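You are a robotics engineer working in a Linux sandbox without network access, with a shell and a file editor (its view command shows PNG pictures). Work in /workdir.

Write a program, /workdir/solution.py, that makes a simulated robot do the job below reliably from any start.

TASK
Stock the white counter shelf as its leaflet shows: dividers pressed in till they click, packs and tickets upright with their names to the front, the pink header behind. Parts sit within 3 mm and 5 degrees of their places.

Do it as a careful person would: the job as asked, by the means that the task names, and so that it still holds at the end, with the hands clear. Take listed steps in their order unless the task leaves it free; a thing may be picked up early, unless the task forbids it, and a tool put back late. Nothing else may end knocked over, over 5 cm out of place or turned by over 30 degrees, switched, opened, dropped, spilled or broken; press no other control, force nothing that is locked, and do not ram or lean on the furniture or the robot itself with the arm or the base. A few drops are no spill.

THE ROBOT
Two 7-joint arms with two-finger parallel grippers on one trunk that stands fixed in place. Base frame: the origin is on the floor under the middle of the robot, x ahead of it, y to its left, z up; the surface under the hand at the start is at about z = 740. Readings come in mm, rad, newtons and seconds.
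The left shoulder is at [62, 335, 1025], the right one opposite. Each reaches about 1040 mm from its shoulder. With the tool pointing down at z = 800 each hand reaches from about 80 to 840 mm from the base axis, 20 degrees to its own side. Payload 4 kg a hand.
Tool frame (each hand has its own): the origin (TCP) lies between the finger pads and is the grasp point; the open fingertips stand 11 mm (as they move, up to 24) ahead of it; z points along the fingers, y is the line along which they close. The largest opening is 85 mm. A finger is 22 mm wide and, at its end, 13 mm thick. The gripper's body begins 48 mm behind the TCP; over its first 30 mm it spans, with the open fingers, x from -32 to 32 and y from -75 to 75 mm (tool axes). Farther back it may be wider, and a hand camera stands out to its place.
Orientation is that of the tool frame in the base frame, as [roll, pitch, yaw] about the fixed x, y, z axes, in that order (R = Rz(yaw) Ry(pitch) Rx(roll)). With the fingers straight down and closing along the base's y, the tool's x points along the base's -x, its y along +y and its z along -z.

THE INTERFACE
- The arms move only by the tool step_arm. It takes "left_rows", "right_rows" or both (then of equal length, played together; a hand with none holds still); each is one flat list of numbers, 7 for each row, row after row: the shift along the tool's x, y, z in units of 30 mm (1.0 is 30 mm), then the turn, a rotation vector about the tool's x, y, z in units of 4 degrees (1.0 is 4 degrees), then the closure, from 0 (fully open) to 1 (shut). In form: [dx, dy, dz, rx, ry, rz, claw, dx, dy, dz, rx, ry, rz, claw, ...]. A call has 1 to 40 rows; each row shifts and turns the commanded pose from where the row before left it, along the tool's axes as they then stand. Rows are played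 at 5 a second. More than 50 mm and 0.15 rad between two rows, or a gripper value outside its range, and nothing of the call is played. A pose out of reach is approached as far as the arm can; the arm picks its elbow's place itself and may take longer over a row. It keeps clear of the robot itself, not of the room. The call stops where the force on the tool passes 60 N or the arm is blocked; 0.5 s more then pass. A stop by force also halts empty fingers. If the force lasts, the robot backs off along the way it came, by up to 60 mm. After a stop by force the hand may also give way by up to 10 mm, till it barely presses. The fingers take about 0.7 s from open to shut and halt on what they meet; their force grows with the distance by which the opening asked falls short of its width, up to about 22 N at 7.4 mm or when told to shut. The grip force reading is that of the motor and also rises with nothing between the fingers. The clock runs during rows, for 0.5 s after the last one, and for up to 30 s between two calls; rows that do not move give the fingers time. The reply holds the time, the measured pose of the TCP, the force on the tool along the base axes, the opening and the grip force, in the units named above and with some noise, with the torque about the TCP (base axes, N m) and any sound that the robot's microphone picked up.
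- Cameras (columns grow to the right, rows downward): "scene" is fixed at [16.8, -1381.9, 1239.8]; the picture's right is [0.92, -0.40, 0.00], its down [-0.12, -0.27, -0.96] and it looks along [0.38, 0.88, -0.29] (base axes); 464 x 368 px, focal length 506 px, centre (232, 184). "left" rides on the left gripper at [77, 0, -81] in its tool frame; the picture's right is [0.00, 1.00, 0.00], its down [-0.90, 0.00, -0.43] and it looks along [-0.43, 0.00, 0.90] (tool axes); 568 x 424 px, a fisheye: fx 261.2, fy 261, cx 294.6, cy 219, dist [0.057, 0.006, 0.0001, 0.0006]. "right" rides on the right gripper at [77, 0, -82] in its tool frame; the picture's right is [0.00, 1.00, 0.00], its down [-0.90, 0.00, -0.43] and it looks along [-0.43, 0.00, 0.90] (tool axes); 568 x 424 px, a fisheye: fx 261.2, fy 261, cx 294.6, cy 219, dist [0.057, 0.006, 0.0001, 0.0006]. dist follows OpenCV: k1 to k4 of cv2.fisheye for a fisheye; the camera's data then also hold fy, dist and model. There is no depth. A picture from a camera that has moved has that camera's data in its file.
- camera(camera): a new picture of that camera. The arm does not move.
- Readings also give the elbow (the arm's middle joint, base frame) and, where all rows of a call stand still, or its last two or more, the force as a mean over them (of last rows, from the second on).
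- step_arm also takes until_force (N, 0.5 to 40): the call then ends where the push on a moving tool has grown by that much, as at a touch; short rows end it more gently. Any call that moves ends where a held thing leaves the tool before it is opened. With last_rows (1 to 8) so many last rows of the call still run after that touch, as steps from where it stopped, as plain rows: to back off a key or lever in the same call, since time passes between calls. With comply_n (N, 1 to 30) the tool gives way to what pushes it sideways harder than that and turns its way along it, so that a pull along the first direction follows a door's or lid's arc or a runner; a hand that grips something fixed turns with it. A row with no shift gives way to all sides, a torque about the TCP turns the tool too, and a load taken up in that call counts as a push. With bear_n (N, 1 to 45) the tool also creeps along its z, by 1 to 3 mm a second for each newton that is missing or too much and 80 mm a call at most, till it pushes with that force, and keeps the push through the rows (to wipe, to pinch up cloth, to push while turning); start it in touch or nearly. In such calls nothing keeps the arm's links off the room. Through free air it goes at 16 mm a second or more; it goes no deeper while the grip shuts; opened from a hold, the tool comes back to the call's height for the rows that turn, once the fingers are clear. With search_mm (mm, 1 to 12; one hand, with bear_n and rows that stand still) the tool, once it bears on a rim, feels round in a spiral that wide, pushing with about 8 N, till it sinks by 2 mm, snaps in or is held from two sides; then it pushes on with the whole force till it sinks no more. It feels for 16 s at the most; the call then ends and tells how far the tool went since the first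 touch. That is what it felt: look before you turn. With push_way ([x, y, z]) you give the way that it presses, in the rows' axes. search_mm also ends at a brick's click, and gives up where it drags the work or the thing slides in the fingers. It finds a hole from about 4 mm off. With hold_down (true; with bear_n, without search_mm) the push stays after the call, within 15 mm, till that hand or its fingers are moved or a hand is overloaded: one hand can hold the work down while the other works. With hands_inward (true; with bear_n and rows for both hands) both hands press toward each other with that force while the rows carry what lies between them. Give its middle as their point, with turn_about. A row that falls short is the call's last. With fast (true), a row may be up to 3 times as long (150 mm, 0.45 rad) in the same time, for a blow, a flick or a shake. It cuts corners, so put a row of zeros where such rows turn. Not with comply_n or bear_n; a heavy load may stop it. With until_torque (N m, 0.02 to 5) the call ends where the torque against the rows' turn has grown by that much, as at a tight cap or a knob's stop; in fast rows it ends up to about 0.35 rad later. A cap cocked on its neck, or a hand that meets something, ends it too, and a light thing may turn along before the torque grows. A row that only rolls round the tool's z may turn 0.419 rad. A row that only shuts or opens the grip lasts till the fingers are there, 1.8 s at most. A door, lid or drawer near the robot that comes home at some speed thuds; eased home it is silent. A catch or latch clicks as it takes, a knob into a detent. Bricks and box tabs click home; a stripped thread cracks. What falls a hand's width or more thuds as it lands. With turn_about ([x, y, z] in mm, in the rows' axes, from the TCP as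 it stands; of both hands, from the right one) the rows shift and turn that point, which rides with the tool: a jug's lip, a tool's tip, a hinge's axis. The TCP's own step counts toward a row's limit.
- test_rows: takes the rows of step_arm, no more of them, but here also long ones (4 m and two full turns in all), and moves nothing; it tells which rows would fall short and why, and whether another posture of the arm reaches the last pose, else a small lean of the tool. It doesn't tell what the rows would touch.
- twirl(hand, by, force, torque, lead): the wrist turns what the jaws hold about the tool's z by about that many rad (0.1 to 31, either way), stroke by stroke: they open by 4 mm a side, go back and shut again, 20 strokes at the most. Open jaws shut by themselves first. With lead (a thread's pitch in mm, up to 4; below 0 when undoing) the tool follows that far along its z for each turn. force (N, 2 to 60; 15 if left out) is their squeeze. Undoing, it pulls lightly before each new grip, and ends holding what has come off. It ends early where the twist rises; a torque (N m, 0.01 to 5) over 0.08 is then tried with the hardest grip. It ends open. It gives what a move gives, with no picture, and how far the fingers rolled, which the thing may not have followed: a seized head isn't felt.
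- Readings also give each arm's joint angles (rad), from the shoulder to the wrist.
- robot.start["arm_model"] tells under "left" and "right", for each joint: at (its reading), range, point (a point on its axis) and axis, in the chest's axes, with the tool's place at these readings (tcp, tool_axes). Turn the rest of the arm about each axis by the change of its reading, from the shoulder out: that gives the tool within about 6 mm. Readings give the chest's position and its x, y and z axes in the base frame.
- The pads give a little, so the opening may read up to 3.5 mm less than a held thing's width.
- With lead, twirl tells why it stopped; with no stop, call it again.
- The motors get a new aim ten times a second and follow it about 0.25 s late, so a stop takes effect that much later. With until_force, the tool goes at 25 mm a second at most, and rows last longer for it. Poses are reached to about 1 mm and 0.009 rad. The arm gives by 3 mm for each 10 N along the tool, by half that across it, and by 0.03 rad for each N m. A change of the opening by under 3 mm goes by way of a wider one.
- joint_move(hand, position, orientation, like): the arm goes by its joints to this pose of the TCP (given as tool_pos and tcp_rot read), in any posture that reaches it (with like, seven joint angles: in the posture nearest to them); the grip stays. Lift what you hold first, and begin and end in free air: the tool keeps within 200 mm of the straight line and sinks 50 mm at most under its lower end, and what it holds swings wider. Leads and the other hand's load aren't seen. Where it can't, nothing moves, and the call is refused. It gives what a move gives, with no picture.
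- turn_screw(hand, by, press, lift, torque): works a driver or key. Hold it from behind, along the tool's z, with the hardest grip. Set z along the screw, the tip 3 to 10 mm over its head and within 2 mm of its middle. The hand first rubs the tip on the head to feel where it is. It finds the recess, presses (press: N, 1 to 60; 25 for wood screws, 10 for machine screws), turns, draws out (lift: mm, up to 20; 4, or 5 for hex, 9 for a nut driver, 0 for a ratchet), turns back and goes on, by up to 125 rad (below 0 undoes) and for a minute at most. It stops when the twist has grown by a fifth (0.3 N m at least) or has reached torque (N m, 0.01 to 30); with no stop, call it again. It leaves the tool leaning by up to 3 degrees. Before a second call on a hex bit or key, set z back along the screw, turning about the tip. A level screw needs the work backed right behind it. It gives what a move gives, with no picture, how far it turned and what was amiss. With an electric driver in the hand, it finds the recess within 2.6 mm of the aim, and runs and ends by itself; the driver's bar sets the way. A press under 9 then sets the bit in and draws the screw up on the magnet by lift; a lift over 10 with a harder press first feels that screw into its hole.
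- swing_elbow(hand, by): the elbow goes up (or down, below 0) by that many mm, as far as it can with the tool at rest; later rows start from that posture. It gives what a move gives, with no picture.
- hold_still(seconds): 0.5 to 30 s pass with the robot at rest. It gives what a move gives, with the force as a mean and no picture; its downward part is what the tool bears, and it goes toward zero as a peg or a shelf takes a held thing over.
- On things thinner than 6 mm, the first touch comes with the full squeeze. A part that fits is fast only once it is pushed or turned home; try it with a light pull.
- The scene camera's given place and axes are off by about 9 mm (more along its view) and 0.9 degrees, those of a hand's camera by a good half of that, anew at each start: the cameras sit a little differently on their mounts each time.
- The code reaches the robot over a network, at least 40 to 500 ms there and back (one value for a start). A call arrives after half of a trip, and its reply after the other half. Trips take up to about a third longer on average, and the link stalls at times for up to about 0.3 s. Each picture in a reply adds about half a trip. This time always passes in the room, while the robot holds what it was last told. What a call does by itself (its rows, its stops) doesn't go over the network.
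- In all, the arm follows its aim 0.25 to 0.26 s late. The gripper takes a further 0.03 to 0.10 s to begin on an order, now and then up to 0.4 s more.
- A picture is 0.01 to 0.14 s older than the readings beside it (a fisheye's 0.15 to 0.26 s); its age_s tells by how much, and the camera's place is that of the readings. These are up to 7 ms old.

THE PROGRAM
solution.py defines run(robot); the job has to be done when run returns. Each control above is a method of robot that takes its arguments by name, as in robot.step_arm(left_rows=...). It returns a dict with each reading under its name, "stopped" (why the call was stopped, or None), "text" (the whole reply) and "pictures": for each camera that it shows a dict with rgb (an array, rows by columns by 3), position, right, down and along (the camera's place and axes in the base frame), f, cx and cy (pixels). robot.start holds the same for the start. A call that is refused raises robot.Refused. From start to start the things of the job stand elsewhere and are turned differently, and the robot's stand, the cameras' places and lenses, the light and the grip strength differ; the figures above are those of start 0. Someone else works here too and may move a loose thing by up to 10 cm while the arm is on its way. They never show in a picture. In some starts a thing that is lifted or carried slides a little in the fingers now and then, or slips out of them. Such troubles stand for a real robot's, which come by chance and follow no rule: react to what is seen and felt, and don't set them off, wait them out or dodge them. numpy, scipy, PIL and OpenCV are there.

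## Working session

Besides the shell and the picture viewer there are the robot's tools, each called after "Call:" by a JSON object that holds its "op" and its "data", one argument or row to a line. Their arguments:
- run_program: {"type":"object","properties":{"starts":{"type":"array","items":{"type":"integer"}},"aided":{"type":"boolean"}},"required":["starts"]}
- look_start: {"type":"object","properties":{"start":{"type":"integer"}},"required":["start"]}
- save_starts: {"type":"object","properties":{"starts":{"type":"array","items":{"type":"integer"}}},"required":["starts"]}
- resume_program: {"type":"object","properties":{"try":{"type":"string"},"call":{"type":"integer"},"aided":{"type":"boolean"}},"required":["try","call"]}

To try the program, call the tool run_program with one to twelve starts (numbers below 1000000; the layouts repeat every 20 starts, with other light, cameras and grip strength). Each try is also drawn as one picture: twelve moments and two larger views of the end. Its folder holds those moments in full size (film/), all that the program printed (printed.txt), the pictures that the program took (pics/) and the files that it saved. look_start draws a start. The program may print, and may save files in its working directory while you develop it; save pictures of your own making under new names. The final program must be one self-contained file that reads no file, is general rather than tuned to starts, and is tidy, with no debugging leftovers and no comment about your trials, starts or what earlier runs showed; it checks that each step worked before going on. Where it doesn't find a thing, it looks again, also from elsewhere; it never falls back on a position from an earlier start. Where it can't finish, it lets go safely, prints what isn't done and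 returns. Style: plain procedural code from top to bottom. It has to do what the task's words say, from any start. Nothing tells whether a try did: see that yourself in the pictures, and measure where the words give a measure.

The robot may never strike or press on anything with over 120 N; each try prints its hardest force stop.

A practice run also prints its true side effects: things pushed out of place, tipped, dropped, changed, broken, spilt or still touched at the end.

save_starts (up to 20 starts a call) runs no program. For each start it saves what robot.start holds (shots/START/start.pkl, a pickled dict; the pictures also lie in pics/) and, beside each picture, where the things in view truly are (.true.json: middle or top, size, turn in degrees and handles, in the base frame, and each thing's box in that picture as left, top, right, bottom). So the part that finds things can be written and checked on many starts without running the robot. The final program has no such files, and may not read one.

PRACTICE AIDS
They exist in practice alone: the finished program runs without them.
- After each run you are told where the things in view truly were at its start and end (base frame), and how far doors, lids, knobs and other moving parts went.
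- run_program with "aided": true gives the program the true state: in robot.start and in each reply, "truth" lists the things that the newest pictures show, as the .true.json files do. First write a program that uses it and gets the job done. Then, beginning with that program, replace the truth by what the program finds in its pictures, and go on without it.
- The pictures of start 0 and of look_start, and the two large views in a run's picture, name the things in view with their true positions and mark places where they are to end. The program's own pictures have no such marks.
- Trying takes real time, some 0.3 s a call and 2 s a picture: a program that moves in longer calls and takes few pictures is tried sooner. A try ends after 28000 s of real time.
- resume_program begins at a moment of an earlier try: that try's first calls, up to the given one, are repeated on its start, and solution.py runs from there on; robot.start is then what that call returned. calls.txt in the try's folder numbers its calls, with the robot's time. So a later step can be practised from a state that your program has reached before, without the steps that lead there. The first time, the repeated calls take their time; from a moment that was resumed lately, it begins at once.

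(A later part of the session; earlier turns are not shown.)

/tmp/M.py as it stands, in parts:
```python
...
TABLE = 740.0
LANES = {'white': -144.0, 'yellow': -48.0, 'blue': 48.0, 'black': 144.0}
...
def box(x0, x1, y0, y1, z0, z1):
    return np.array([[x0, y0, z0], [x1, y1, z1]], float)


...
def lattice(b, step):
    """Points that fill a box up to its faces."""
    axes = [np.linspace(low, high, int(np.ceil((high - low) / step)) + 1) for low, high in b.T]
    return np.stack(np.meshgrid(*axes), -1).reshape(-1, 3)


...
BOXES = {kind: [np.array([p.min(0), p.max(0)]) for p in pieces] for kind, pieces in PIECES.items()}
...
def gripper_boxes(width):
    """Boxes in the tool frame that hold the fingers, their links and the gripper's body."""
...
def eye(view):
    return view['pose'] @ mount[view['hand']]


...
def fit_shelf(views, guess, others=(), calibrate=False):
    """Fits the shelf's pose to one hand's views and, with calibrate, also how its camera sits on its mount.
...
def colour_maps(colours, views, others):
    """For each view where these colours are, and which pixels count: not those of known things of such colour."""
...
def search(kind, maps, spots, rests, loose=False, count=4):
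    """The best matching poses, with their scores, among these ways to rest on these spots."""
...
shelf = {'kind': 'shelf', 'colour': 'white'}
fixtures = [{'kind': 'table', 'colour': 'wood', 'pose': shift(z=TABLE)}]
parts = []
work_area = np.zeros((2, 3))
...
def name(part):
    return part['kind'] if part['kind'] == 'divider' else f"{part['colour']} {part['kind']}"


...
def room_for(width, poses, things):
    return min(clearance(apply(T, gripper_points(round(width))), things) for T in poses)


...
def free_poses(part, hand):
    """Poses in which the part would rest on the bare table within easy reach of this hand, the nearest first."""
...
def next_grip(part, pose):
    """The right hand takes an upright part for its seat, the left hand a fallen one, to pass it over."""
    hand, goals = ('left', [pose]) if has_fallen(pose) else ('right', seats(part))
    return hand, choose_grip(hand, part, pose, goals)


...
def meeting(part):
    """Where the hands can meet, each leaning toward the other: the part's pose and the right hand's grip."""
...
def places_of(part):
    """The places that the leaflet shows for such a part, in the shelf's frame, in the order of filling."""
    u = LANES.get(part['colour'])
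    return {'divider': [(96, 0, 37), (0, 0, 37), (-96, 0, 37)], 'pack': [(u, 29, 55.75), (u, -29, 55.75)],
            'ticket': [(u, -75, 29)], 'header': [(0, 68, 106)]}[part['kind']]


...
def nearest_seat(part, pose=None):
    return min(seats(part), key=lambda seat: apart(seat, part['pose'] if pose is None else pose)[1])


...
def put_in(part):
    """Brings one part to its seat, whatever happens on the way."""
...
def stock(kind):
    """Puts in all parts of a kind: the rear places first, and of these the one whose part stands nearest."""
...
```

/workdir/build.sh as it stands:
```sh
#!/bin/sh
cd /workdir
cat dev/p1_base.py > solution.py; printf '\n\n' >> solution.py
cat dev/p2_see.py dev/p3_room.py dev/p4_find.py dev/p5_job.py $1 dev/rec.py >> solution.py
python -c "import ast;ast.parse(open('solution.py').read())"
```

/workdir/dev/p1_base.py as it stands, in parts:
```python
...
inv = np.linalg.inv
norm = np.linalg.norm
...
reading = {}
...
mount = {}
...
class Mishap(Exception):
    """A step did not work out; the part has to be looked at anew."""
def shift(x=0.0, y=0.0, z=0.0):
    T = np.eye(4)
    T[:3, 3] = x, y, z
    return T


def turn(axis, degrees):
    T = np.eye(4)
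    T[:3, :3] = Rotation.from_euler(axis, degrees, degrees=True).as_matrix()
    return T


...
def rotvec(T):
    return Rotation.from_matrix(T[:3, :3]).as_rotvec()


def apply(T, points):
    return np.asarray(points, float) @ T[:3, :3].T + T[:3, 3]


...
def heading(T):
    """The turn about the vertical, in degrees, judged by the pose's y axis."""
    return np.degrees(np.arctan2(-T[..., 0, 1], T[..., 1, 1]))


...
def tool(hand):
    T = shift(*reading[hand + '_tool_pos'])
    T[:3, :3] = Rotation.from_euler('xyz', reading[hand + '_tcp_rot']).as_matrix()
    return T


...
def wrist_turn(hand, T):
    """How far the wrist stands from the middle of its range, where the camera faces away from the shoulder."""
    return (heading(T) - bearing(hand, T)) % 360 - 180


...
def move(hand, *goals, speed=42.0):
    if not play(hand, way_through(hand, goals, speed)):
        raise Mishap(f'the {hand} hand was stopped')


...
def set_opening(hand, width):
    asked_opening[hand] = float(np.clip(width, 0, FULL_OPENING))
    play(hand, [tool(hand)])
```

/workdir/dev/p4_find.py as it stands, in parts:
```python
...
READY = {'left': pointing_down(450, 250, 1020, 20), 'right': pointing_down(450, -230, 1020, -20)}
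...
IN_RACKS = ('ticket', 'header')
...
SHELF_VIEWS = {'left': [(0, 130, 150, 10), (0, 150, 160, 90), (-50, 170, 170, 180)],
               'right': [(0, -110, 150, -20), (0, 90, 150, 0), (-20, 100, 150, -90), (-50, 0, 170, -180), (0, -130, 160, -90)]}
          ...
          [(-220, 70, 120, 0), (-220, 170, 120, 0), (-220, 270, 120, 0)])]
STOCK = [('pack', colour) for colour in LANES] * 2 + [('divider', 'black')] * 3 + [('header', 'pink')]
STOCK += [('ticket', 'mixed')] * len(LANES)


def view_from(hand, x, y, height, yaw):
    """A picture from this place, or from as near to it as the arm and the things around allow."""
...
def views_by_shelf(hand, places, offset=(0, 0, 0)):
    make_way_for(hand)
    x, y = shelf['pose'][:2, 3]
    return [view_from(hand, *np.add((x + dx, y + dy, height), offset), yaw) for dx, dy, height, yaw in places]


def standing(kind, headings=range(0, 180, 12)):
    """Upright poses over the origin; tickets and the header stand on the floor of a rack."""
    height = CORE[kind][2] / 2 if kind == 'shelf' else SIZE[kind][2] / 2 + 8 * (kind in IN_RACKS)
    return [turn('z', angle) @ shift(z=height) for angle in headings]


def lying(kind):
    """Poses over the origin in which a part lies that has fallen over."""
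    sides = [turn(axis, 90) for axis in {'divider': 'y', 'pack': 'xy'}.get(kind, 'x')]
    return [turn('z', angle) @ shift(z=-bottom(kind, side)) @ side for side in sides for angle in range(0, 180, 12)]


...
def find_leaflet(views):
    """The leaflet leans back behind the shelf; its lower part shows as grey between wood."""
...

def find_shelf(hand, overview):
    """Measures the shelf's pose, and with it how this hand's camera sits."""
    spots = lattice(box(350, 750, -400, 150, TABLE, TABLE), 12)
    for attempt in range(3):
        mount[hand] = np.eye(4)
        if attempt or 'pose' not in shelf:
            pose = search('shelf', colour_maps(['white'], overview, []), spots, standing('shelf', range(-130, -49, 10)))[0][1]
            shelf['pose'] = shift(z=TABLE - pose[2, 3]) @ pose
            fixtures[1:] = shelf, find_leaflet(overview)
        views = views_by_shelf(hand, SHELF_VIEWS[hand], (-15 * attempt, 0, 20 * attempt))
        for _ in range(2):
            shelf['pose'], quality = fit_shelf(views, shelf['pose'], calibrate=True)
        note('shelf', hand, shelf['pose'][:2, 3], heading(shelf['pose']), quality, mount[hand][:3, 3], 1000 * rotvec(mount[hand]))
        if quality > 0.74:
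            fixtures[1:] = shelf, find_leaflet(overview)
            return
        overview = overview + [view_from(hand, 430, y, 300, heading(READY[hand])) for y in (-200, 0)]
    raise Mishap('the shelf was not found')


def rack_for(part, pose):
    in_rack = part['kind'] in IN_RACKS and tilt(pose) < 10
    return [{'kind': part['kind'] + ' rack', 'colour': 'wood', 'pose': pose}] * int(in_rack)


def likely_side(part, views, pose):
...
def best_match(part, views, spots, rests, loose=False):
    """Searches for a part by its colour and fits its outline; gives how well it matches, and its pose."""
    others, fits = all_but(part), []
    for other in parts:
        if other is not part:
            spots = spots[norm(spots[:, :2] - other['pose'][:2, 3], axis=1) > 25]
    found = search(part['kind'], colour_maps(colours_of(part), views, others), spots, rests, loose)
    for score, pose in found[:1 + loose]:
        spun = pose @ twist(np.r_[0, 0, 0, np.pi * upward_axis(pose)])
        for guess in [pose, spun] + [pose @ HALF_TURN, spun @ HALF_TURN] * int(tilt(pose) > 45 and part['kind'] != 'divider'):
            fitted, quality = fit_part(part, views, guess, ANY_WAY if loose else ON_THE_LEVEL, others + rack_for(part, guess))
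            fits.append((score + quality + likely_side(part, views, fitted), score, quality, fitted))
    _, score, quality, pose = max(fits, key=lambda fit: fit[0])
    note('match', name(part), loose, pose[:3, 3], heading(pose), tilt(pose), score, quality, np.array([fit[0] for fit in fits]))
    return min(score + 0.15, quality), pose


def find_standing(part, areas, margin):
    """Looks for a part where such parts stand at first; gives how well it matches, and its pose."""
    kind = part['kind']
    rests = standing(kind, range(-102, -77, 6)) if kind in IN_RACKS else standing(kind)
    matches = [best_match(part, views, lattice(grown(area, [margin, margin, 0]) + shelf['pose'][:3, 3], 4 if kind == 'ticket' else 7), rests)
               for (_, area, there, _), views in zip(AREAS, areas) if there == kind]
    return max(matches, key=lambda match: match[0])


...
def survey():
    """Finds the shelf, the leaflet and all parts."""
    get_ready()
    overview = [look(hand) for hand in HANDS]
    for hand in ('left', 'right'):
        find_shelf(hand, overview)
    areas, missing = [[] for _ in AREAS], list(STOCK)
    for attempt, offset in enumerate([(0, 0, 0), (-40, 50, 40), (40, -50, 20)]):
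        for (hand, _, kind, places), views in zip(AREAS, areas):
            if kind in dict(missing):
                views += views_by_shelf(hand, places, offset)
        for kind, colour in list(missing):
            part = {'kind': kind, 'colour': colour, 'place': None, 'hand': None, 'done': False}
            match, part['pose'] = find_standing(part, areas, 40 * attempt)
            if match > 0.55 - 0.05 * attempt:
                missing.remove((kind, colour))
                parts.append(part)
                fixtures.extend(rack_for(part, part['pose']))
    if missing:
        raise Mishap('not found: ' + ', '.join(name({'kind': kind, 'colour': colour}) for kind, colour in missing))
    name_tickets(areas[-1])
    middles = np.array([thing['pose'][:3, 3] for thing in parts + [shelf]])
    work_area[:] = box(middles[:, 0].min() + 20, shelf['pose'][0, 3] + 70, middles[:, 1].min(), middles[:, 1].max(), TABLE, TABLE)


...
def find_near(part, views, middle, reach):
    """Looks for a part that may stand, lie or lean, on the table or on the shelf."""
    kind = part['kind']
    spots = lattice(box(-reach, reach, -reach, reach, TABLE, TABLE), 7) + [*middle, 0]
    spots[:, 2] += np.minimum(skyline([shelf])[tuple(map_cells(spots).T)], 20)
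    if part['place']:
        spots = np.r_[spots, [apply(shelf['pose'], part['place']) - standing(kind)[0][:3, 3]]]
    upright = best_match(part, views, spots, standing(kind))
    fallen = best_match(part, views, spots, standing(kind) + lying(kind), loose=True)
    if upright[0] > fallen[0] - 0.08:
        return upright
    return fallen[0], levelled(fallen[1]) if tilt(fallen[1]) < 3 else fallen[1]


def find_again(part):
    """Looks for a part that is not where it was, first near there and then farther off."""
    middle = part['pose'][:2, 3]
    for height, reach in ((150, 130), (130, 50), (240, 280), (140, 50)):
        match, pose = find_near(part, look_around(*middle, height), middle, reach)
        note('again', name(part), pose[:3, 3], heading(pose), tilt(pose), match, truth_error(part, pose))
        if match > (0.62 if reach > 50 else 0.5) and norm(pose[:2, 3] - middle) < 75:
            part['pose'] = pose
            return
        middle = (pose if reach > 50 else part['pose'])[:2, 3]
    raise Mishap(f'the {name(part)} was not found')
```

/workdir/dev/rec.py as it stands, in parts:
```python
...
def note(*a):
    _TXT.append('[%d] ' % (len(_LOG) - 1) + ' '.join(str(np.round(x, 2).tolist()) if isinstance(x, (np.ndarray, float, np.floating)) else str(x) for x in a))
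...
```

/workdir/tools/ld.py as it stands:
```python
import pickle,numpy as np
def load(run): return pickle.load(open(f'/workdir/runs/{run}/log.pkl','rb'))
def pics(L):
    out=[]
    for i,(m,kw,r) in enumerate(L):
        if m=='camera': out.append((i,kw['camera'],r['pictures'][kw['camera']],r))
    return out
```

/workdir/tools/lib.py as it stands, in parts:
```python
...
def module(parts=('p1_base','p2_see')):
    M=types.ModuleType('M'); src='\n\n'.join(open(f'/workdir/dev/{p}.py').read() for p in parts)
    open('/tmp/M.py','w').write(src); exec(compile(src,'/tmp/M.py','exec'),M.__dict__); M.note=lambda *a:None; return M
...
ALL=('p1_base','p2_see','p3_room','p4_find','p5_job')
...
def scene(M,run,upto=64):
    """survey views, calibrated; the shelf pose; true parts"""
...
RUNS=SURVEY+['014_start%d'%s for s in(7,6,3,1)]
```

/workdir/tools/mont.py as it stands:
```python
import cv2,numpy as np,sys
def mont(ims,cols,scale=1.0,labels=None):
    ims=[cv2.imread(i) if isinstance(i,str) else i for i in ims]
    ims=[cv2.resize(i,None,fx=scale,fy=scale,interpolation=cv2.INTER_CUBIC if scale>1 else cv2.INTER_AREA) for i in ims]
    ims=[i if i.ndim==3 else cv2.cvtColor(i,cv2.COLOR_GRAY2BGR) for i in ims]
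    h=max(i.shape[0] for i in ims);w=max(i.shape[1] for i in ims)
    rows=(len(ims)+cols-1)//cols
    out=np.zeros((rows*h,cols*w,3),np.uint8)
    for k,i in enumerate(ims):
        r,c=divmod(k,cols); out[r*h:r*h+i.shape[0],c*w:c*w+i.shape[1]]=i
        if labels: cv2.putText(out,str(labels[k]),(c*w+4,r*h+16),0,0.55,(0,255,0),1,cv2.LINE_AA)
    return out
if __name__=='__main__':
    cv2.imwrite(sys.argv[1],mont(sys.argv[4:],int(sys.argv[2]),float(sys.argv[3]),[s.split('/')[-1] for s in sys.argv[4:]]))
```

```bash
cd /workdir && python - <<'E'
p='/workdir/dev/p4_find.py'; s=open(p).read()
s=s.replace('''STOCK = [('pack', colour) for colour in LANES] * 2 + [('divider', 'black')] * 3 + [('header', 'pink')]
STOCK += [('ticket', 'mixed')] * len(LANES)
''','''STOCK = [('pack', colour) for colour in LANES] * 2 + [('header', 'pink')] + [('ticket', 'mixed')] * 4 + [('divider', 'black')] * 3
''')
a=s.index('def find_shelf'); b=s.index('def rack_for')
s=s[:a]+'''def find_shelf(hand, overview):
    """Measures the shelf's pose, and with it how this hand's camera sits."""
    spots = lattice(box(350, 750, -400, 150, TABLE, TABLE), 12)
    for attempt in range(3):
        guesses = [shelf.get('pose')]
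        if attempt or 'pose' not in shelf:
            found = search('shelf', colour_maps(['white'], overview, []), spots, standing('shelf', range(-130, -49, 10)), count=6)
            guesses = [shift(z=TABLE - pose[2, 3]) @ pose for _, pose in found]
            shelf['pose'] = guesses[0]
            fixtures[1:] = shelf, find_leaflet(overview)
        views = views_by_shelf(hand, SHELF_VIEWS[hand], (-15 * attempt, 0, 20 * attempt))
        for pose in guesses:
            for _ in range(2):
                pose, quality = fit_shelf(views, pose, calibrate=True)
            note('shelf', hand, pose[:2, 3], heading(pose), quality, mount[hand][:3, 3], 1000 * rotvec(mount[hand]))
            if quality > 0.74:
                shelf['pose'] = pose
                fixtures[1:] = shelf, find_leaflet(overview)
                return
            mount[hand] = np.eye(4)
        overview = overview + [view_from(hand, 430, y, 300, heading(READY[hand])) for y in (-200, 0)]
    raise Mishap('the shelf was not found')


'''+s[b:]
open(p,'w').write(s)
E
cat > tools/t13.py <<'E'
from lib import *
import time
M=module(ALL);N=[];M.note=lambda *a:N.append(a)
for run in (sys.argv[1:] or RUNS):
    V,S,P=scene(M,run)
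    M.shelf['pose']=S;M.parts.clear();M.fixtures[1:]=M.shelf,M.find_leaflet(V[:2])
    if run.startswith('014'):
        L=[v for v in V[2:] if v['hand']=='left'];R=[v for v in V[2:] if v['hand']=='right']
        areas=[L[3:7],R[5:9],R[9:12],R[12:15],R[15:18]]
    else:
        areas=[[V[i] for i in ix] for ix in((0,13,14,18),(1,10,11,12),(1,2,8,9),(1,2,8,9),())]
    out=[]
    M.parts+=[p for p in P if p['kind'] in('pack','header') or(p['kind']=='ticket' and not areas[-1])]
    for p in M.parts: M.fixtures.extend(M.rack_for(p,p['pose']))
    for kind,colour,real in [('ticket','mixed',1)]*4+[('ticket','mixed',0)]+[('divider','black',1)]*3+[('divider','black',0),('pack','black',0),('pack','yellow',0)]:
        if kind=='ticket' and not areas[-1]: continue
        part={'kind':kind,'colour':colour,'place':None,'hand':None};N.clear()
        m,part['pose']=M.find_standing(part,areas,0)
        n=max(N,key=lambda n:min(n[6]+.15,n[7]))
        D=M.inv(S)@part['pose']
        out.append('%s%s %.2f %.2f'%('' if real else 'X',kind[0].upper(),n[6],n[7])+(' (%d,%d,%d)'%(*D[:2,3],(M.heading(D)+90)%180-90) if kind=='divider' else ''))
        if real: M.parts.append(part);M.fixtures.extend(M.rack_for(part,part['pose']))
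    print(run[:3],run[9:],' | '.join(out))
E
cd tools && python t13.py
```

```text
008 14 D 0.79 0.75 (-8,-176,16) | D 0.70 0.81 (53,-206,2) | D 0.61 0.83 (146,-239,-14) | XD 0.17 0.47 (-86,-237,89) | XP 0.14 0.25 | XP 0.04 0.00
008 15 D 0.86 0.73 (19,-189,0) | D 0.62 0.81 (147,-183,14) | D 0.58 0.85 (84,-201,1) | XD 0.46 0.59 (67,-289,-83) | XP 0.23 0.47 | XP 0.00 0.00
008 22 D 0.83 0.81 (-7,-207,-36) | D 0.81 0.77 (132,-230,-10) | D 0.67 0.86 (62,-207,-6) | XD 0.42 0.68 (2,-306,81) | XP 0.11 0.25 | XP 0.00 0.17
008 33 D 0.74 0.90 (141,-232,11) | D 0.74 0.79 (5,-228,7) | D 0.56 0.77 (78,-178,15) | XD 0.18 0.74 (-107,-239,-87) | XP 0.21 0.42 | XP 0.01 0.32
008 39 D 0.82 0.75 (156,-203,-16) | D 0.69 0.84 (104,-187,-4) | D 0.60 0.48 (-7,-288,85) | XD 0.49 0.27 (149,-314,83) | XP 0.12 0.09 | XP 0.01 0.00
008 45 D 0.70 0.82 (41,-202,2) | D 0.62 0.54 (32,-296,87) | D 0.60 0.66 (-125,-209,84) | XD 0.58 0.74 (147,-217,-27) | XP 0.28 0.14 | XP 0.01 0.00
008 48 D 0.65 0.79 (54,-197,-6) | D 0.64 0.71 (-4,-197,13) | D 0.57 0.79 (-87,-237,89) | XD 0.51 0.79 (118,-174,-14) | XP 0.24 0.29 | XP 0.01 0.00
008 52 D 0.74 0.57 (178,-178,12) | D 0.56 0.69 (108,-178,-6) | D 0.56 0.72 (49,-189,10) | XD 0.53 0.62 (-111,-209,-89) | XP 0.21 0.34 | XP 0.00 0.00
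014 7 T 0.82 0.40 | T 0.78 0.91 | T 0.71 0.84 | T 0.61 0.56 | XT 0.51 0.52 | D 0.84 0.56 (168,-195,-2) | D 0.76 0.66 (79,-179,11) | D 0.58 0.77 (23,-196,-11) | XD 0.46 0.50 (-14,-286,89) | XP 0.09 0.00 | XP 0.03 0.27
014 6 T 0.77 0.87 | T 0.79 0.92 | T 0.55 0.77 | T 0.46 0.80 | XT 0.37 0.31 | D 0.74 0.80 (88,-167,-13) | D 0.57 0.83 (25,-175,-21) | D 0.54 0.81 (161,-188,-33) | XD 0.40 0.46 (-111,-80,-89) | XP 0.40 0.12 | XP 0.00 0.00
014 3 T 0.78 0.85 | T 0.79 0.92 | T 0.60 0.64 | T 0.55 0.85 | XT 0.34 0.21 | D 0.86 0.80 (160,-187,0) | D 0.84 0.75 (107,-176,-11) | D 0.72 0.72 (36,-224,-2) | XD 0.30 0.29 (-58,-88,-88) | XP 0.32 0.29 | XP 0.01 0.29
014 1 T 0.84 0.95 | T 0.82 0.97 | T 0.72 0.95 | T 0.67 0.57 | XT 0.42 0.27 | D 0.83 0.68 (168,-180,8) | D 0.67 0.75 (102,-194,-10) | D 0.46 0.60 (18,-200,23) | XD 0.37 0.43 (46,-88,-89) | XP 0.19 0.33 | XP 0.01 0.10
```

```bash
cd /workdir && python - <<'E'
p='/workdir/dev/p4_find.py'; s=open(p).read()
s=s.replace("    for score, pose in found[:1 + loose]:\n","    for score, pose in [(score, pose) for score, pose in found[:2] if score > found[0][0] - 0.15]:\n")
s=s.replace("    return min(score + 0.15, quality), pose\n","    return (score + quality) / 2, pose\n")
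s=s.replace('''    """Looks for a part where such parts stand at first; gives how well it matches, and its pose."""
    kind = part['kind']
    rests = standing(kind, range(-102, -77, 6)) if kind in IN_RACKS else standing(kind)
''','''    """Looks for a part where and how such parts stand at first; gives how well it matches, and its pose."""
    kind = part['kind']
    spread, step = (12, 6) if kind in IN_RACKS else (48, 12) if kind == 'divider' and not margin else (90, 12)
    rests = standing(kind, range(-90 - spread, -89 + spread, step))
''')
s=s.replace("if match > 0.55 - 0.05 * attempt:","if match > 0.52 - 0.04 * attempt:")
s=s.replace("if match > (0.62 if reach > 50 else 0.5)","if match > (0.62 if reach > 50 else 0.52)")
s=s.replace("if upright[0] > fallen[0] - 0.08:","if upright[0] > fallen[0] - 0.05:")
open(p,'w').write(s)
E
cat > dev/x9.py <<'E'


# dev: deliberate releases to practise the recovery
_carry = carry
_count = {}
def carry(part, goal):
    kind = part['kind']
    if part.get('_dropped') or part['hand'] != 'right':
        return _carry(part, goal)
    part['_dropped'] = True
    n = _count[kind] = _count.get(kind, 0) + 1
    rng = np.random.default_rng(int(shelf['pose'][0, 3]) + n)
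    hand = 'right'
    if kind == 'divider' and n == 3:
        return _carry(part, goal)
    if kind == 'divider' and n == 2:
        G = shelf['pose'] @ shift(part['place'][0] + rng.uniform(-50, 30), rng.uniform(-120, -20), 68) @ turn('z', rng.uniform(-25, 25)) @ inv(shelf['pose'] @ shift(*part['place'])) @ nearest_seat(part, part['goal'])
        _carry(part, G)
        move(hand, G @ turn('y', rng.uniform(-14, 14)) @ inv(part['held']))
    else:
        G = free_poses(part, 'right')[0]
        G = shift(z=25) @ G
        _carry(part, G)
        tip = turn('y', 28 * rng.choice([-1, 1])) if kind == 'divider' else turn('x', 42 * rng.choice([-1, 1]))
        move(hand, G @ tip @ inv(part['held']))
    set_opening(hand, part['width'] + 25)
    note('RELEASED', name(part))
    move(hand, shift(z=50) @ tool(hand))
    raise Mishap('released')

def run(the_robot):
    global robot
    robot = the_robot
    reading.update(robot.start)
    survey()
    stock('divider')
    part = min([p for p in parts if p['kind'] == 'pack'], key=lambda p: norm(apply(inv(shelf['pose']), p['pose'][:3, 3]) - [60, -160, 0]))
    part.update(place=places_of(part)[0], looks=0, pressed=False, clicked=False)
    put_in(part)
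    print([(name(p), p['done']) for p in parts if p['place']])
E
./build.sh dev/x9.py && cd tools && cat > t14.py <<'E'
from lib import *
import time
M=module(ALL);M.note=print
V,S,P=scene(M,'014_start6')
M.shelf['pose']=S;M.fixtures[1:]=M.shelf,M.find_leaflet(V[:2]);M.parts+=P
mid=np.array([t['pose'][:3,3] for t in P+[M.shelf]]);M.work_area[:]=M.box(mid[:,0].min()+20,S[0,3]+70,mid[:,1].min(),mid[:,1].max(),740,740)
M.can_move=lambda *a:True
M.BOXES['g']=M.gripper_boxes(23)+[M.box(38,100,-28,28,-125,-68),M.box(-46,46,-46,46,-330,-150)]
for kind in('divider','pack','ticket','header'):
    p=[p for p in P if p['kind']==kind][0];p['place']=M.places_of(p)[0];keep=p['pose']
    for rest in M.lying(kind)[3::15]:
        p['pose']=M.shift(470,-10,740)@rest
        t0=time.time();h,c=M.next_grip(p,p['pose'])
        if not c: print(kind,'none');continue
        g=c[0];p['held']=M.inv(g['pose'])
        pose,gr=M.meeting(p)
        M.BOXES['g']=M.gripper_boxes(gr['opening'])+M.BOXES['g'][-2:]
        print(kind,h,g['pose'][:3,3],g['opening'],'meet',pose[:3,3],gr['pose'][:3,3],gr['opening'],'wrists',M.wrist_turn('left',pose@g['pose']).round(),M.wrist_turn('right',pose@gr['pose']).round(),'gap',M.room_for(g['width'],[pose@g['pose']],[dict(kind='g',pose=pose@gr['pose'])]).round(1),len(M.free_poses(p,'left')),round(time.time()-t0,1))
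    p['pose']=keep
E
python t14.py
```

```text
leaflet [135.  60.] 2.709865426585081
divider left [-14.025  40.      0.   ] 64 meet [473.091 -20.    850.   ] [  0. -20.  22.] 23.0 wrists -143.0 -37.0 gap 20.0 17 0.3
pack left [-26.     12.195   0.   ] 83.5 meet [473.091 -20.    850.   ] [18.  0. 38.] 61.5 wrists 42.0 -34.0 gap 10.0 51 0.3
pack left [-27.695  -0.     -0.   ] 83.5 meet [473.091 -20.    850.   ] [18.  0. 38.] 61.5 wrists -141.0 56.0 gap 19.7 113 0.2
ticket left [ 0.    17.383  0.   ] 48 meet [473.091 -20.    850.   ] [ 0.  -3.5 18. ] 65.0 wrists 40.0 54.0 gap 14.0 147 0.2
header left [-50.     11.133   0.   ] 74 meet [473.091 -20.    850.   ] [ 0.  0. 24.] 24.0 wrists 44.0 -36.0 gap 10.0 4 0.4
```

Call:
{"op": "run_program", "data": {
  "starts": [0,2,4,5,6,11,13,17],
  "aided": true
}}

```text
start 0: the program ran to its end; ended at 1151 s after 455 calls; force stops 0; side effects: none; picture: runs/015_start0/film.png
truly, at the start (base frame, mm): counter shelf middle [505.0, -152.0, 785.0], turned -93.0 degrees; white travel pack middle [542.0, 261.0, 776.0], turned -68.0 degrees; white travel pack middle [412.0, -422.0, 776.0], turned 171.0 degrees; white lane ticket middle [287.0, -2.0, 766.0], turned -90.0 degrees; yellow travel pack middle [634.0, -508.0, 776.0], turned 81.0 degrees; yellow travel pack middle [440.0, 152.0, 776.0], turned 13.0 degrees; yellow lane ticket middle [287.0, 148.0, 766.0], turned -90.0 degrees; blue travel pack middle [447.0, -547.0, 776.0], turned -80.0 degrees; blue travel pack middle [552.0, 118.0, 776.0], turned -108.0 degrees; blue lane ticket middle [287.0, -77.0, 766.0], turned -90.0 degrees; black travel pack middle [444.0, 268.0, 776.0], turned 85.0 degrees; black travel pack middle [521.0, -431.0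, 776.0], turned -60.0 degrees; black lane ticket middle [287.0, 73.0, 766.0], turned -90.0 degrees; pink header board middle [292.0, -475.0, 779.0], turned -90.0 degrees; lane divider middle [307.0, -185.0, 766.0], turned -103.0 degrees; lane divider middle [325.0, -245.0, 766.0], turned -89.0 degrees
truly, at the end (base frame, mm): counter shelf middle [505.0, -152.0, 785.0], turned -93.0 degrees; white travel pack middle [542.0, 261.0, 776.0], turned -68.0 degrees; white travel pack middle [545.0, -10.0, 796.0], turned -93.0 degrees; white lane ticket middle [287.0, -2.0, 766.0], turned -90.0 degrees; yellow travel pack middle [634.0, -508.0, 776.0], turned 81.0 degrees; yellow travel pack middle [440.0, 152.0, 776.0], turned 13.0 degrees; yellow lane ticket middle [287.0, 148.0, 766.0], turned -90.0 degrees; blue travel pack middle [447.0, -547.0, 776.0], turned -80.0 degrees; blue travel pack middle [552.0, 118.0, 776.0], turned -108.0 degrees; blue lane ticket middle [287.0, -77.0, 766.0], turned -90.0 degrees; black travel pack middle [444.0, 268.0, 776.0], turned 85.0 degrees; black travel pack middle [521.0, -431.0, 776.0], turned -60.0 degrees; black lane ticket middle [287.0, 73.0, 766.0], turned -90.0 degrees; pink header board middle [292.0, -475.0, 779.0], turned -90.0 degrees; lane divider middle [501.0, -248.0, 777.0], turned -93.0 degrees; lane divider middle [507.0, -152.0, 777.0], turned -93.0 degrees
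Trying again: released.
Trying again: the divider did not go in.
Trying again: released.
Trying again: the white pack is not where it was.
Trying again: released.
[('white pack', True), ('divider', True), ('divider', True), ('divider', True)]

start 2: the program ran to its end; ended at 775 s after 271 calls; force stops 0; side effects: none; picture: runs/015_start2/film.png
truly, at the start (base frame, mm): counter shelf middle [497.0, -57.0, 785.0], turned -82.0 degrees; white travel pack middle [630.0, 287.0, 776.0], turned -151.0 degrees; white travel pack middle [414.0, -338.0, 776.0], turned -90.0 degrees; white lane ticket middle [287.0, 98.0, 766.0], turned -90.0 degrees; yellow travel pack middle [565.0, -460.0, 776.0], turned 3.0 degrees; yellow travel pack middle [421.0, 239.0, 776.0], turned 44.0 degrees; yellow lane ticket middle [287.0, 248.0, 766.0], turned -90.0 degrees; blue travel pack middle [435.0, -452.0, 776.0], turned 20.0 degrees; blue travel pack middle [536.0, 217.0, 776.0], turned -100.0 degrees; blue lane ticket middle [287.0, 23.0, 766.0], turned -90.0 degrees; black travel pack middle [385.0, 355.0, 776.0], turned -124.0 degrees; black travel pack middle [575.0, -364.0, 776.0], turned -66.0 degrees; black lane ticket middle [287.0, 173.0, 766.0], turned -90.0 degrees; pink header board middle [292.0, -375.0, 779.0], turned -90.0 degrees; lane divider middle [294.0, -80.0, 766.0], turned -117.0 degrees; lane divider middle [303.0, -149.0, 766.0], turned -88.0 degrees
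truly, at the end (base frame, mm): counter shelf middle [497.0, -57.0, 785.0], turned -82.0 degrees; white travel pack middle [630.0, 287.0, 776.0], turned -151.0 degrees; white travel pack middle [508.0, 90.0, 796.0], turned -82.0 degrees; white lane ticket middle [287.0, 98.0, 766.0], turned -90.0 degrees; yellow travel pack middle [565.0, -460.0, 776.0], turned 3.0 degrees; yellow travel pack middle [421.0, 239.0, 776.0], turned 44.0 degrees; yellow lane ticket middle [287.0, 248.0, 766.0], turned -90.0 degrees; blue travel pack middle [435.0, -452.0, 776.0], turned 20.0 degrees; blue travel pack middle [536.0, 217.0, 776.0], turned -100.0 degrees; blue lane ticket middle [287.0, 23.0, 766.0], turned -90.0 degrees; black travel pack middle [385.0, 355.0, 776.0], turned -124.0 degrees; black travel pack middle [575.0, -364.0, 776.0], turned -66.0 degrees; black lane ticket middle [287.0, 173.0, 766.0], turned -90.0 degrees; pink header board middle [292.0, -375.0, 779.0], turned -90.0 degrees; lane divider middle [499.0, -57.0, 777.0], turned -82.0 degrees; lane divider middle [320.0, -178.0, 744.0], turned 92.0 degrees
Trying again: released.
Trying again: the divider is not where it was.
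Trying again: the divider was not found.
Trying again: released.
Trying again: the right hand fell short.
[('white pack', True), ('divider', False), ('divider', True), ('divider', True)]

start 4: the program ran to its end; ended at 241 s after 72 calls; force stops 0; side effects: ps divider0 is still touched; picture: runs/015_start4/film.png
truly, at the start (base frame, mm): counter shelf middle [568.0, -91.0, 785.0], turned -90.0 degrees; white travel pack middle [640.0, 285.0, 776.0], turned -116.0 degrees; white travel pack middle [497.0, -373.0, 776.0], turned -134.0 degrees; white lane ticket middle [387.0, 48.0, 766.0], turned -90.0 degrees; yellow travel pack middle [648.0, -470.0, 776.0], turned 73.0 degrees; yellow travel pack middle [479.0, 175.0, 776.0], turned 145.0 degrees; yellow lane ticket middle [387.0, 198.0, 766.0], turned -90.0 degrees; blue travel pack middle [536.0, -483.0, 776.0], turned 18.0 degrees; blue travel pack middle [644.0, 167.0, 776.0], turned -97.0 degrees; blue lane ticket middle [387.0, -27.0, 766.0], turned -90.0 degrees; black travel pack middle [544.0, 311.0, 776.0], turned 65.0 degrees; black travel pack middle [627.0, -351.0, 776.0], turned -68.0 degrees; black lane ticket middle [387.0, 123.0, 766.0], turned -90.0 degrees; pink header board middle [392.0, -425.0, 779.0], turned -90.0 degrees; lane divider middle [382.0, -100.0, 766.0], turned -80.0 degrees; lane divider middle [393.0, -218.0, 766.0], turned -91.0 degrees
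truly, at the end (base frame, mm): counter shelf middle [568.0, -91.0, 785.0], turned -90.0 degrees; white travel pack middle [640.0, 285.0, 776.0], turned -116.0 degrees; white travel pack middle [497.0, -373.0, 776.0], turned -134.0 degrees; white lane ticket middle [387.0, 48.0, 766.0], turned -90.0 degrees; yellow travel pack middle [648.0, -470.0, 776.0], turned 73.0 degrees; yellow travel pack middle [479.0, 175.0, 776.0], turned 145.0 degrees; yellow lane ticket middle [387.0, 198.0, 766.0], turned -90.0 degrees; blue travel pack middle [536.0, -483.0, 776.0], turned 18.0 degrees; blue travel pack middle [644.0, 167.0, 776.0], turned -97.0 degrees; blue lane ticket middle [387.0, -27.0, 766.0], turned -90.0 degrees; black travel pack middle [544.0, 311.0, 776.0], turned 65.0 degrees; black travel pack middle [627.0, -351.0, 776.0], turned -68.0 degrees; black lane ticket middle [387.0, 123.0, 766.0], turned -90.0 degrees; pink header board middle [392.0, -425.0, 779.0], turned -90.0 degrees; lane divider middle [383.0, -100.0, 766.0], turned -80.0 degrees; lane divider middle [393.0, -218.0, 766.0], turned -91.0 degrees
))
    ~~~~^^^^^^^^^^^^^
  File "solution.py", line 1526, in run
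    stock('divider')
    ~~~~~^^^^^^^^^^^
  File "solution.py", line 1461, in stock
    put_in(part)
    ~~~~~~^^^^^^
  File "solution.py", line 1440, in put_in
    advance(part)
    ~~~~~~~^^^^^^
  File "solution.py", line 1395, in advance
    step(part)
    ~~~~^^^^^^
  File "solution.py", line 1260, in put_in_slot
    carry(part, shift(*axes @ [0, -8 if kind == 'divider' else 0, above]) @ seat)
    ~~~~~^^^^^^^^^^^^^^^^^^^^^^^^^^^^^^^^^^^^^^^^^^^^^^^^^^^^^^^^^^^^^^^^^^^^^^^^
  File "solution.py", line 1511, in carry
    G = free_poses(part, 'right')[0]
        ~~~~~~~~~~~~~~~~~~~~~~~~~^^^
IndexError: list index out of range

start 5: the program ran to its end; ended at 207 s after 68 calls; force stops 0; side effects: ps divider1 is still touched; picture: runs/015_start5/film.png
truly, at the start (base frame, mm): counter shelf middle [589.0, -113.0, 785.0], turned -88.0 degrees; white travel pack middle [656.0, 323.0, 776.0], turned -101.0 degrees; white travel pack middle [515.0, -385.0, 776.0], turned -116.0 degrees; white lane ticket middle [387.0, 48.0, 766.0], turned -90.0 degrees; yellow travel pack middle [625.0, -417.0, 776.0], turned 84.0 degrees; yellow travel pack middle [530.0, 180.0, 776.0], turned -84.0 degrees; yellow lane ticket middle [387.0, 198.0, 766.0], turned -90.0 degrees; blue travel pack middle [519.0, -493.0, 776.0], turned 164.0 degrees; blue travel pack middle [680.0, 202.0, 776.0], turned -114.0 degrees; blue lane ticket middle [387.0, -27.0, 766.0], turned -90.0 degrees; black travel pack middle [450.0, 307.0, 776.0], turned -152.0 degrees; black travel pack middle [717.0, -404.0, 776.0], turned -65.0 degrees; black lane ticket middle [387.0, 123.0, 766.0], turned -90.0 degrees; pink header board middle [392.0, -425.0, 779.0], turned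 -90.0 degrees; lane divider middle [394.0, -163.0, 766.0], turned -85.0 degrees; lane divider middle [425.0, -207.0, 766.0], turned -96.0 degrees
truly, at the end (base frame, mm): counter shelf middle [589.0, -113.0, 785.0], turned -88.0 degrees; white travel pack middle [656.0, 323.0, 776.0], turned -101.0 degrees; white travel pack middle [515.0, -385.0, 776.0], turned -116.0 degrees; white lane ticket middle [387.0, 48.0, 766.0], turned -90.0 degrees; yellow travel pack middle [625.0, -417.0, 776.0], turned 84.0 degrees; yellow travel pack middle [530.0, 180.0, 776.0], turned -84.0 degrees; yellow lane ticket middle [387.0, 198.0, 766.0], turned -90.0 degrees; blue travel pack middle [519.0, -493.0, 776.0], turned 164.0 degrees; blue travel pack middle [680.0, 202.0, 776.0], turned -114.0 degrees; blue lane ticket middle [387.0, -27.0, 766.0], turned -90.0 degrees; black travel pack middle [450.0, 307.0, 776.0], turned -152.0 degrees; black travel pack middle [717.0, -404.0, 776.0], turned -65.0 degrees; black lane ticket middle [387.0, 123.0, 766.0], turned -90.0 degrees; pink header board middle [392.0, -425.0, 779.0], turned -90.0 degrees; lane divider middle [394.0, -163.0, 766.0], turned -85.0 degrees; lane divider middle [425.0, -208.0, 766.0], turned -96.0 degrees
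))
    ~~~~^^^^^^^^^^^^^
  File "solution.py", line 1526, in run
    stock('divider')
    ~~~~~^^^^^^^^^^^
  File "solution.py", line 1461, in stock
    put_in(part)
    ~~~~~~^^^^^^
  File "solution.py", line 1440, in put_in
    advance(part)
    ~~~~~~~^^^^^^
  File "solution.py", line 1395, in advance
    step(part)
    ~~~~^^^^^^
  File "solution.py", line 1260, in put_in_slot
    carry(part, shift(*axes @ [0, -8 if kind == 'divider' else 0, above]) @ seat)
    ~~~~~^^^^^^^^^^^^^^^^^^^^^^^^^^^^^^^^^^^^^^^^^^^^^^^^^^^^^^^^^^^^^^^^^^^^^^^^
  File "solution.py", line 1511, in carry
    G = free_poses(part, 'right')[0]
        ~~~~~~~~~~~~~~~~~~~~~~~~~^^^
IndexError: list index out of range

start 6: the program ran to its end; ended at 834 s after 306 calls; force stops 0; side effects: none; picture: runs/015_start6/film.png
truly, at the start (base frame, mm): counter shelf middle [610.0, -97.0, 785.0], turned -88.0 degrees; white travel pack middle [678.0, 326.0, 776.0], turned -116.0 degrees; white travel pack middle [501.0, -383.0, 776.0], turned -39.0 degrees; white lane ticket middle [387.0, 48.0, 766.0], turned -90.0 degrees; yellow travel pack middle [684.0, -509.0, 776.0], turned 77.0 degrees; yellow travel pack middle [527.0, 187.0, 776.0], turned -65.0 degrees; yellow lane ticket middle [387.0, 198.0, 766.0], turned -90.0 degrees; blue travel pack middle [567.0, -516.0, 776.0], turned -91.0 degrees; blue travel pack middle [615.0, 198.0, 776.0], turned -94.0 degrees; blue lane ticket middle [387.0, -27.0, 766.0], turned -90.0 degrees; black travel pack middle [547.0, 313.0, 776.0], turned 115.0 degrees; black travel pack middle [625.0, -373.0, 776.0], turned -70.0 degrees; black lane ticket middle [387.0, 123.0, 766.0], turned -90.0 degrees; pink header board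 middle [392.0, -425.0, 779.0], turned -90.0 degrees; lane divider middle [439.0, -128.0, 766.0], turned -110.0 degrees; lane divider middle [446.0, -190.0, 766.0], turned -102.0 degrees
truly, at the end (base frame, mm): counter shelf middle [611.0, -97.0, 785.0], turned -88.0 degrees; white travel pack middle [678.0, 326.0, 776.0], turned -116.0 degrees; white travel pack middle [638.0, 48.0, 796.0], turned -88.0 degrees; white lane ticket middle [387.0, 48.0, 766.0], turned -90.0 degrees; yellow travel pack middle [684.0, -509.0, 776.0], turned 77.0 degrees; yellow travel pack middle [527.0, 187.0, 776.0], turned -65.0 degrees; yellow lane ticket middle [387.0, 198.0, 766.0], turned -90.0 degrees; blue travel pack middle [567.0, -516.0, 776.0], turned -91.0 degrees; blue travel pack middle [615.0, 198.0, 776.0], turned -94.0 degrees; blue lane ticket middle [387.0, -27.0, 766.0], turned -90.0 degrees; black travel pack middle [547.0, 313.0, 776.0], turned 115.0 degrees; black travel pack middle [625.0, -373.0, 776.0], turned -70.0 degrees; black lane ticket middle [387.0, 123.0, 766.0], turned -90.0 degrees; pink header board middle [392.0, -425.0, 779.0], turned -90.0 degrees; lane divider middle [613.0, -97.0, 777.0], turned -88.0 degrees; lane divider middle [435.0, -207.0, 744.0], turned 82.0 degrees
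Trying again: released.
Trying again: no hand can take the divider.
Trying again: no hand can take the divider.
Trying again: released.
Trying again: the right hand fell short.
Trying again: the right hand fell short.
Trying again: released.
[('white pack', True), ('divider', False), ('divider', True), ('divider', True)]

start 11: the program ran to its end; ended at 1243 s after 451 calls; force stops 0; side effects: none; picture: runs/015_start11/film.png
truly, at the start (base frame, mm): counter shelf middle [506.0, -199.0, 785.0], turned -90.0 degrees; white travel pack middle [615.0, 172.0, 776.0], turned -58.0 degrees; white travel pack middle [386.0, -471.0, 776.0], turned -70.0 degrees; white lane ticket middle [287.0, -52.0, 766.0], turned -90.0 degrees; yellow travel pack middle [642.0, -522.0, 776.0], turned -133.0 degrees; yellow travel pack middle [377.0, 22.0, 776.0], turned -80.0 degrees; yellow lane ticket middle [287.0, 98.0, 766.0], turned -90.0 degrees; blue travel pack middle [499.0, -581.0, 776.0], turned -86.0 degrees; blue travel pack middle [509.0, 109.0, 776.0], turned 136.0 degrees; blue lane ticket middle [287.0, -127.0, 766.0], turned -90.0 degrees; black travel pack middle [406.0, 169.0, 776.0], turned 86.0 degrees; black travel pack middle [530.0, -483.0, 776.0], turned -166.0 degrees; black lane ticket middle [287.0, 23.0, 766.0], turned -90.0 degrees; pink header board middle [292.0, -525.0, 779.0], turned -90.0 degrees; lane divider middle [342.0, -206.0, 766.0], turned -76.0 degrees; lane divider middle [286.0, -287.0, 766.0], turned -70.0 degrees
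truly, at the end (base frame, mm): counter shelf middle [508.0, -199.0, 785.0], turned -89.0 degrees; white travel pack middle [615.0, 172.0, 776.0], turned -58.0 degrees; white travel pack middle [538.0, -54.0, 796.0], turned -89.0 degrees; white lane ticket middle [287.0, -52.0, 766.0], turned -90.0 degrees; yellow travel pack middle [642.0, -522.0, 776.0], turned -133.0 degrees; yellow travel pack middle [377.0, 22.0, 776.0], turned -80.0 degrees; yellow lane ticket middle [287.0, 98.0, 766.0], turned -90.0 degrees; blue travel pack middle [499.0, -581.0, 776.0], turned -86.0 degrees; blue travel pack middle [509.0, 109.0, 776.0], turned 136.0 degrees; blue lane ticket middle [287.0, -127.0, 766.0], turned -90.0 degrees; black travel pack middle [406.0, 169.0, 776.0], turned 86.0 degrees; black travel pack middle [530.0, -483.0, 776.0], turned -166.0 degrees; black lane ticket middle [287.0, 23.0, 766.0], turned -90.0 degrees; pink header board middle [292.0, -525.0, 779.0], turned -90.0 degrees; lane divider middle [511.0, -295.0, 777.0], turned -89.0 degrees; lane divider middle [510.0, -199.0, 777.0], turned -89.0 degrees
Trying again: the right hand fell short.
Trying again: released.
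Trying again: the part slipped out of the fingers.
Trying again: the right hand fell short.
Trying again: the right hand fell short.
Trying again: the right hand fell short.
Trying again: the right hand fell short.
Trying again: the right hand fell short.
Trying again: the right hand fell short.
Trying again: the right hand fell short.
Trying again: the right hand fell short.
Trying again: released.
[('white pack', True), ('divider', True), ('divider', True), ('divider', True)]

start 13: the program ran to its end; ended at 1166 s after 366 calls; force stops 0; side effects: ps header is still touched; picture: runs/015_start13/film.png
truly, at the start (base frame, mm): counter shelf middle [519.0, -164.0, 785.0], turned -93.0 degrees; white travel pack middle [487.0, 229.0, 776.0], turned 176.0 degrees; white travel pack middle [407.0, -430.0, 776.0], turned -37.0 degrees; white lane ticket middle [287.0, -2.0, 766.0], turned -90.0 degrees; yellow travel pack middle [549.0, -523.0, 776.0], turned 3.0 degrees; yellow travel pack middle [383.0, 137.0, 776.0], turned -92.0 degrees; yellow lane ticket middle [287.0, 148.0, 766.0], turned -90.0 degrees; blue travel pack middle [434.0, -541.0, 776.0], turned -111.0 degrees; blue travel pack middle [526.0, 127.0, 776.0], turned -66.0 degrees; blue lane ticket middle [287.0, -77.0, 766.0], turned -90.0 degrees; black travel pack middle [367.0, 251.0, 776.0], turned 72.0 degrees; black travel pack middle [502.0, -429.0, 776.0], turned -89.0 degrees; black lane ticket middle [287.0, 73.0, 766.0], turned -90.0 degrees; pink header board middle [292.0, -475.0, 779.0], turned -90.0 degrees; lane divider middle [293.0, -157.0, 766.0], turned -86.0 degrees; lane divider middle [339.0, -232.0, 766.0], turned -78.0 degrees
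truly, at the end (base frame, mm): counter shelf middle [520.0, -163.0, 785.0], turned -94.0 degrees; white travel pack middle [487.0, 229.0, 776.0], turned 176.0 degrees; white travel pack middle [351.0, -427.0, 762.0], turned -89.0 degrees; white lane ticket middle [287.0, -2.0, 766.0], turned -90.0 degrees; yellow travel pack middle [549.0, -523.0, 776.0], turned 3.0 degrees; yellow travel pack middle [383.0, 137.0, 776.0], turned -92.0 degrees; yellow lane ticket middle [287.0, 148.0, 766.0], turned -90.0 degrees; blue travel pack middle [434.0, -541.0, 776.0], turned -111.0 degrees; blue travel pack middle [526.0, 127.0, 776.0], turned -66.0 degrees; blue lane ticket middle [287.0, -77.0, 766.0], turned -90.0 degrees; black travel pack middle [367.0, 251.0, 776.0], turned 72.0 degrees; black travel pack middle [508.0, -429.0, 776.0], turned -95.0 degrees; black lane ticket middle [287.0, 73.0, 766.0], turned -90.0 degrees; pink header board middle [290.0, -475.0, 779.0], turned -90.0 degrees; lane divider middle [522.0, -164.0, 777.0], turned -94.0 degrees; lane divider middle [516.0, -259.0, 777.0], turned -94.0 degrees
Trying again: released.
Trying again: released.
Trying again: released.
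Trying again: the fingers met something at the white pack.
Trying again: the fingers met something at the white pack.
Trying again: the fingers met something at the white pack.
Trying again: the fingers met something at the white pack.
Trying again: the fingers met something at the white pack.
Trying again: the fingers met something at the white pack.
Trying again: the fingers met something at the white pack.
Trying again: the fingers met something at the white pack.
[('white pack', False), ('divider', True), ('divider', True), ('divider', True)]

start 17: the program ran to its end; ended at 1112 s after 342 calls; force stops 0; side effects: none; picture: runs/015_start17/film.png
truly, at the start (base frame, mm): counter shelf middle [568.0, -106.0, 785.0], turned -93.0 degrees; white travel pack middle [703.0, 263.0, 776.0], turned -110.0 degrees; white travel pack middle [437.0, -378.0, 776.0], turned -122.0 degrees; white lane ticket middle [337.0, 48.0, 766.0], turned -90.0 degrees; yellow travel pack middle [681.0, -480.0, 776.0], turned 80.0 degrees; yellow travel pack middle [427.0, 153.0, 776.0], turned -101.0 degrees; yellow lane ticket middle [337.0, 198.0, 766.0], turned -90.0 degrees; blue travel pack middle [518.0, -497.0, 776.0], turned -52.0 degrees; blue travel pack middle [584.0, 198.0, 776.0], turned -117.0 degrees; blue lane ticket middle [337.0, -27.0, 766.0], turned -90.0 degrees; black travel pack middle [438.0, 275.0, 776.0], turned 109.0 degrees; black travel pack middle [584.0, -362.0, 776.0], turned 6.0 degrees; black lane ticket middle [337.0, 123.0, 766.0], turned -90.0 degrees; pink header board middle [342.0, -425.0, 779.0], turned -90.0 degrees; lane divider middle [360.0, -108.0, 766.0], turned -105.0 degrees; lane divider middle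 [343.0, -188.0, 766.0], turned -99.0 degrees
truly, at the end (base frame, mm): counter shelf middle [567.0, -106.0, 785.0], turned -93.0 degrees; white travel pack middle [703.0, 263.0, 776.0], turned -110.0 degrees; white travel pack middle [606.0, 37.0, 796.0], turned -93.0 degrees; white lane ticket middle [337.0, 48.0, 766.0], turned -90.0 degrees; yellow travel pack middle [681.0, -480.0, 776.0], turned 80.0 degrees; yellow travel pack middle [427.0, 153.0, 776.0], turned -101.0 degrees; yellow lane ticket middle [337.0, 198.0, 766.0], turned -90.0 degrees; blue travel pack middle [518.0, -497.0, 776.0], turned -52.0 degrees; blue travel pack middle [584.0, 198.0, 776.0], turned -117.0 degrees; blue lane ticket middle [337.0, -27.0, 766.0], turned -90.0 degrees; black travel pack middle [438.0, 275.0, 776.0], turned 109.0 degrees; black travel pack middle [584.0, -362.0, 776.0], turned 6.0 degrees; black lane ticket middle [337.0, 123.0, 766.0], turned -90.0 degrees; pink header board middle [342.0, -425.0, 779.0], turned -90.0 degrees; lane divider middle [360.0, -108.0, 766.0], turned -105.0 degrees; lane divider middle [355.0, -184.0, 744.0], turned 83.0 degrees
Trying again: released.
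Trying again: the divider was not found.
Trying again: the divider was not found.
Trying again: no hand can take the divider.
Trying again: no hand can take the divider.
Trying again: no hand can take the divider.
Trying again: released.
Trying again: released.
Trying again: the white pack is not where it was.
[('white pack', True), ('divider', True), ('divider', False), ('divider', False)]
```

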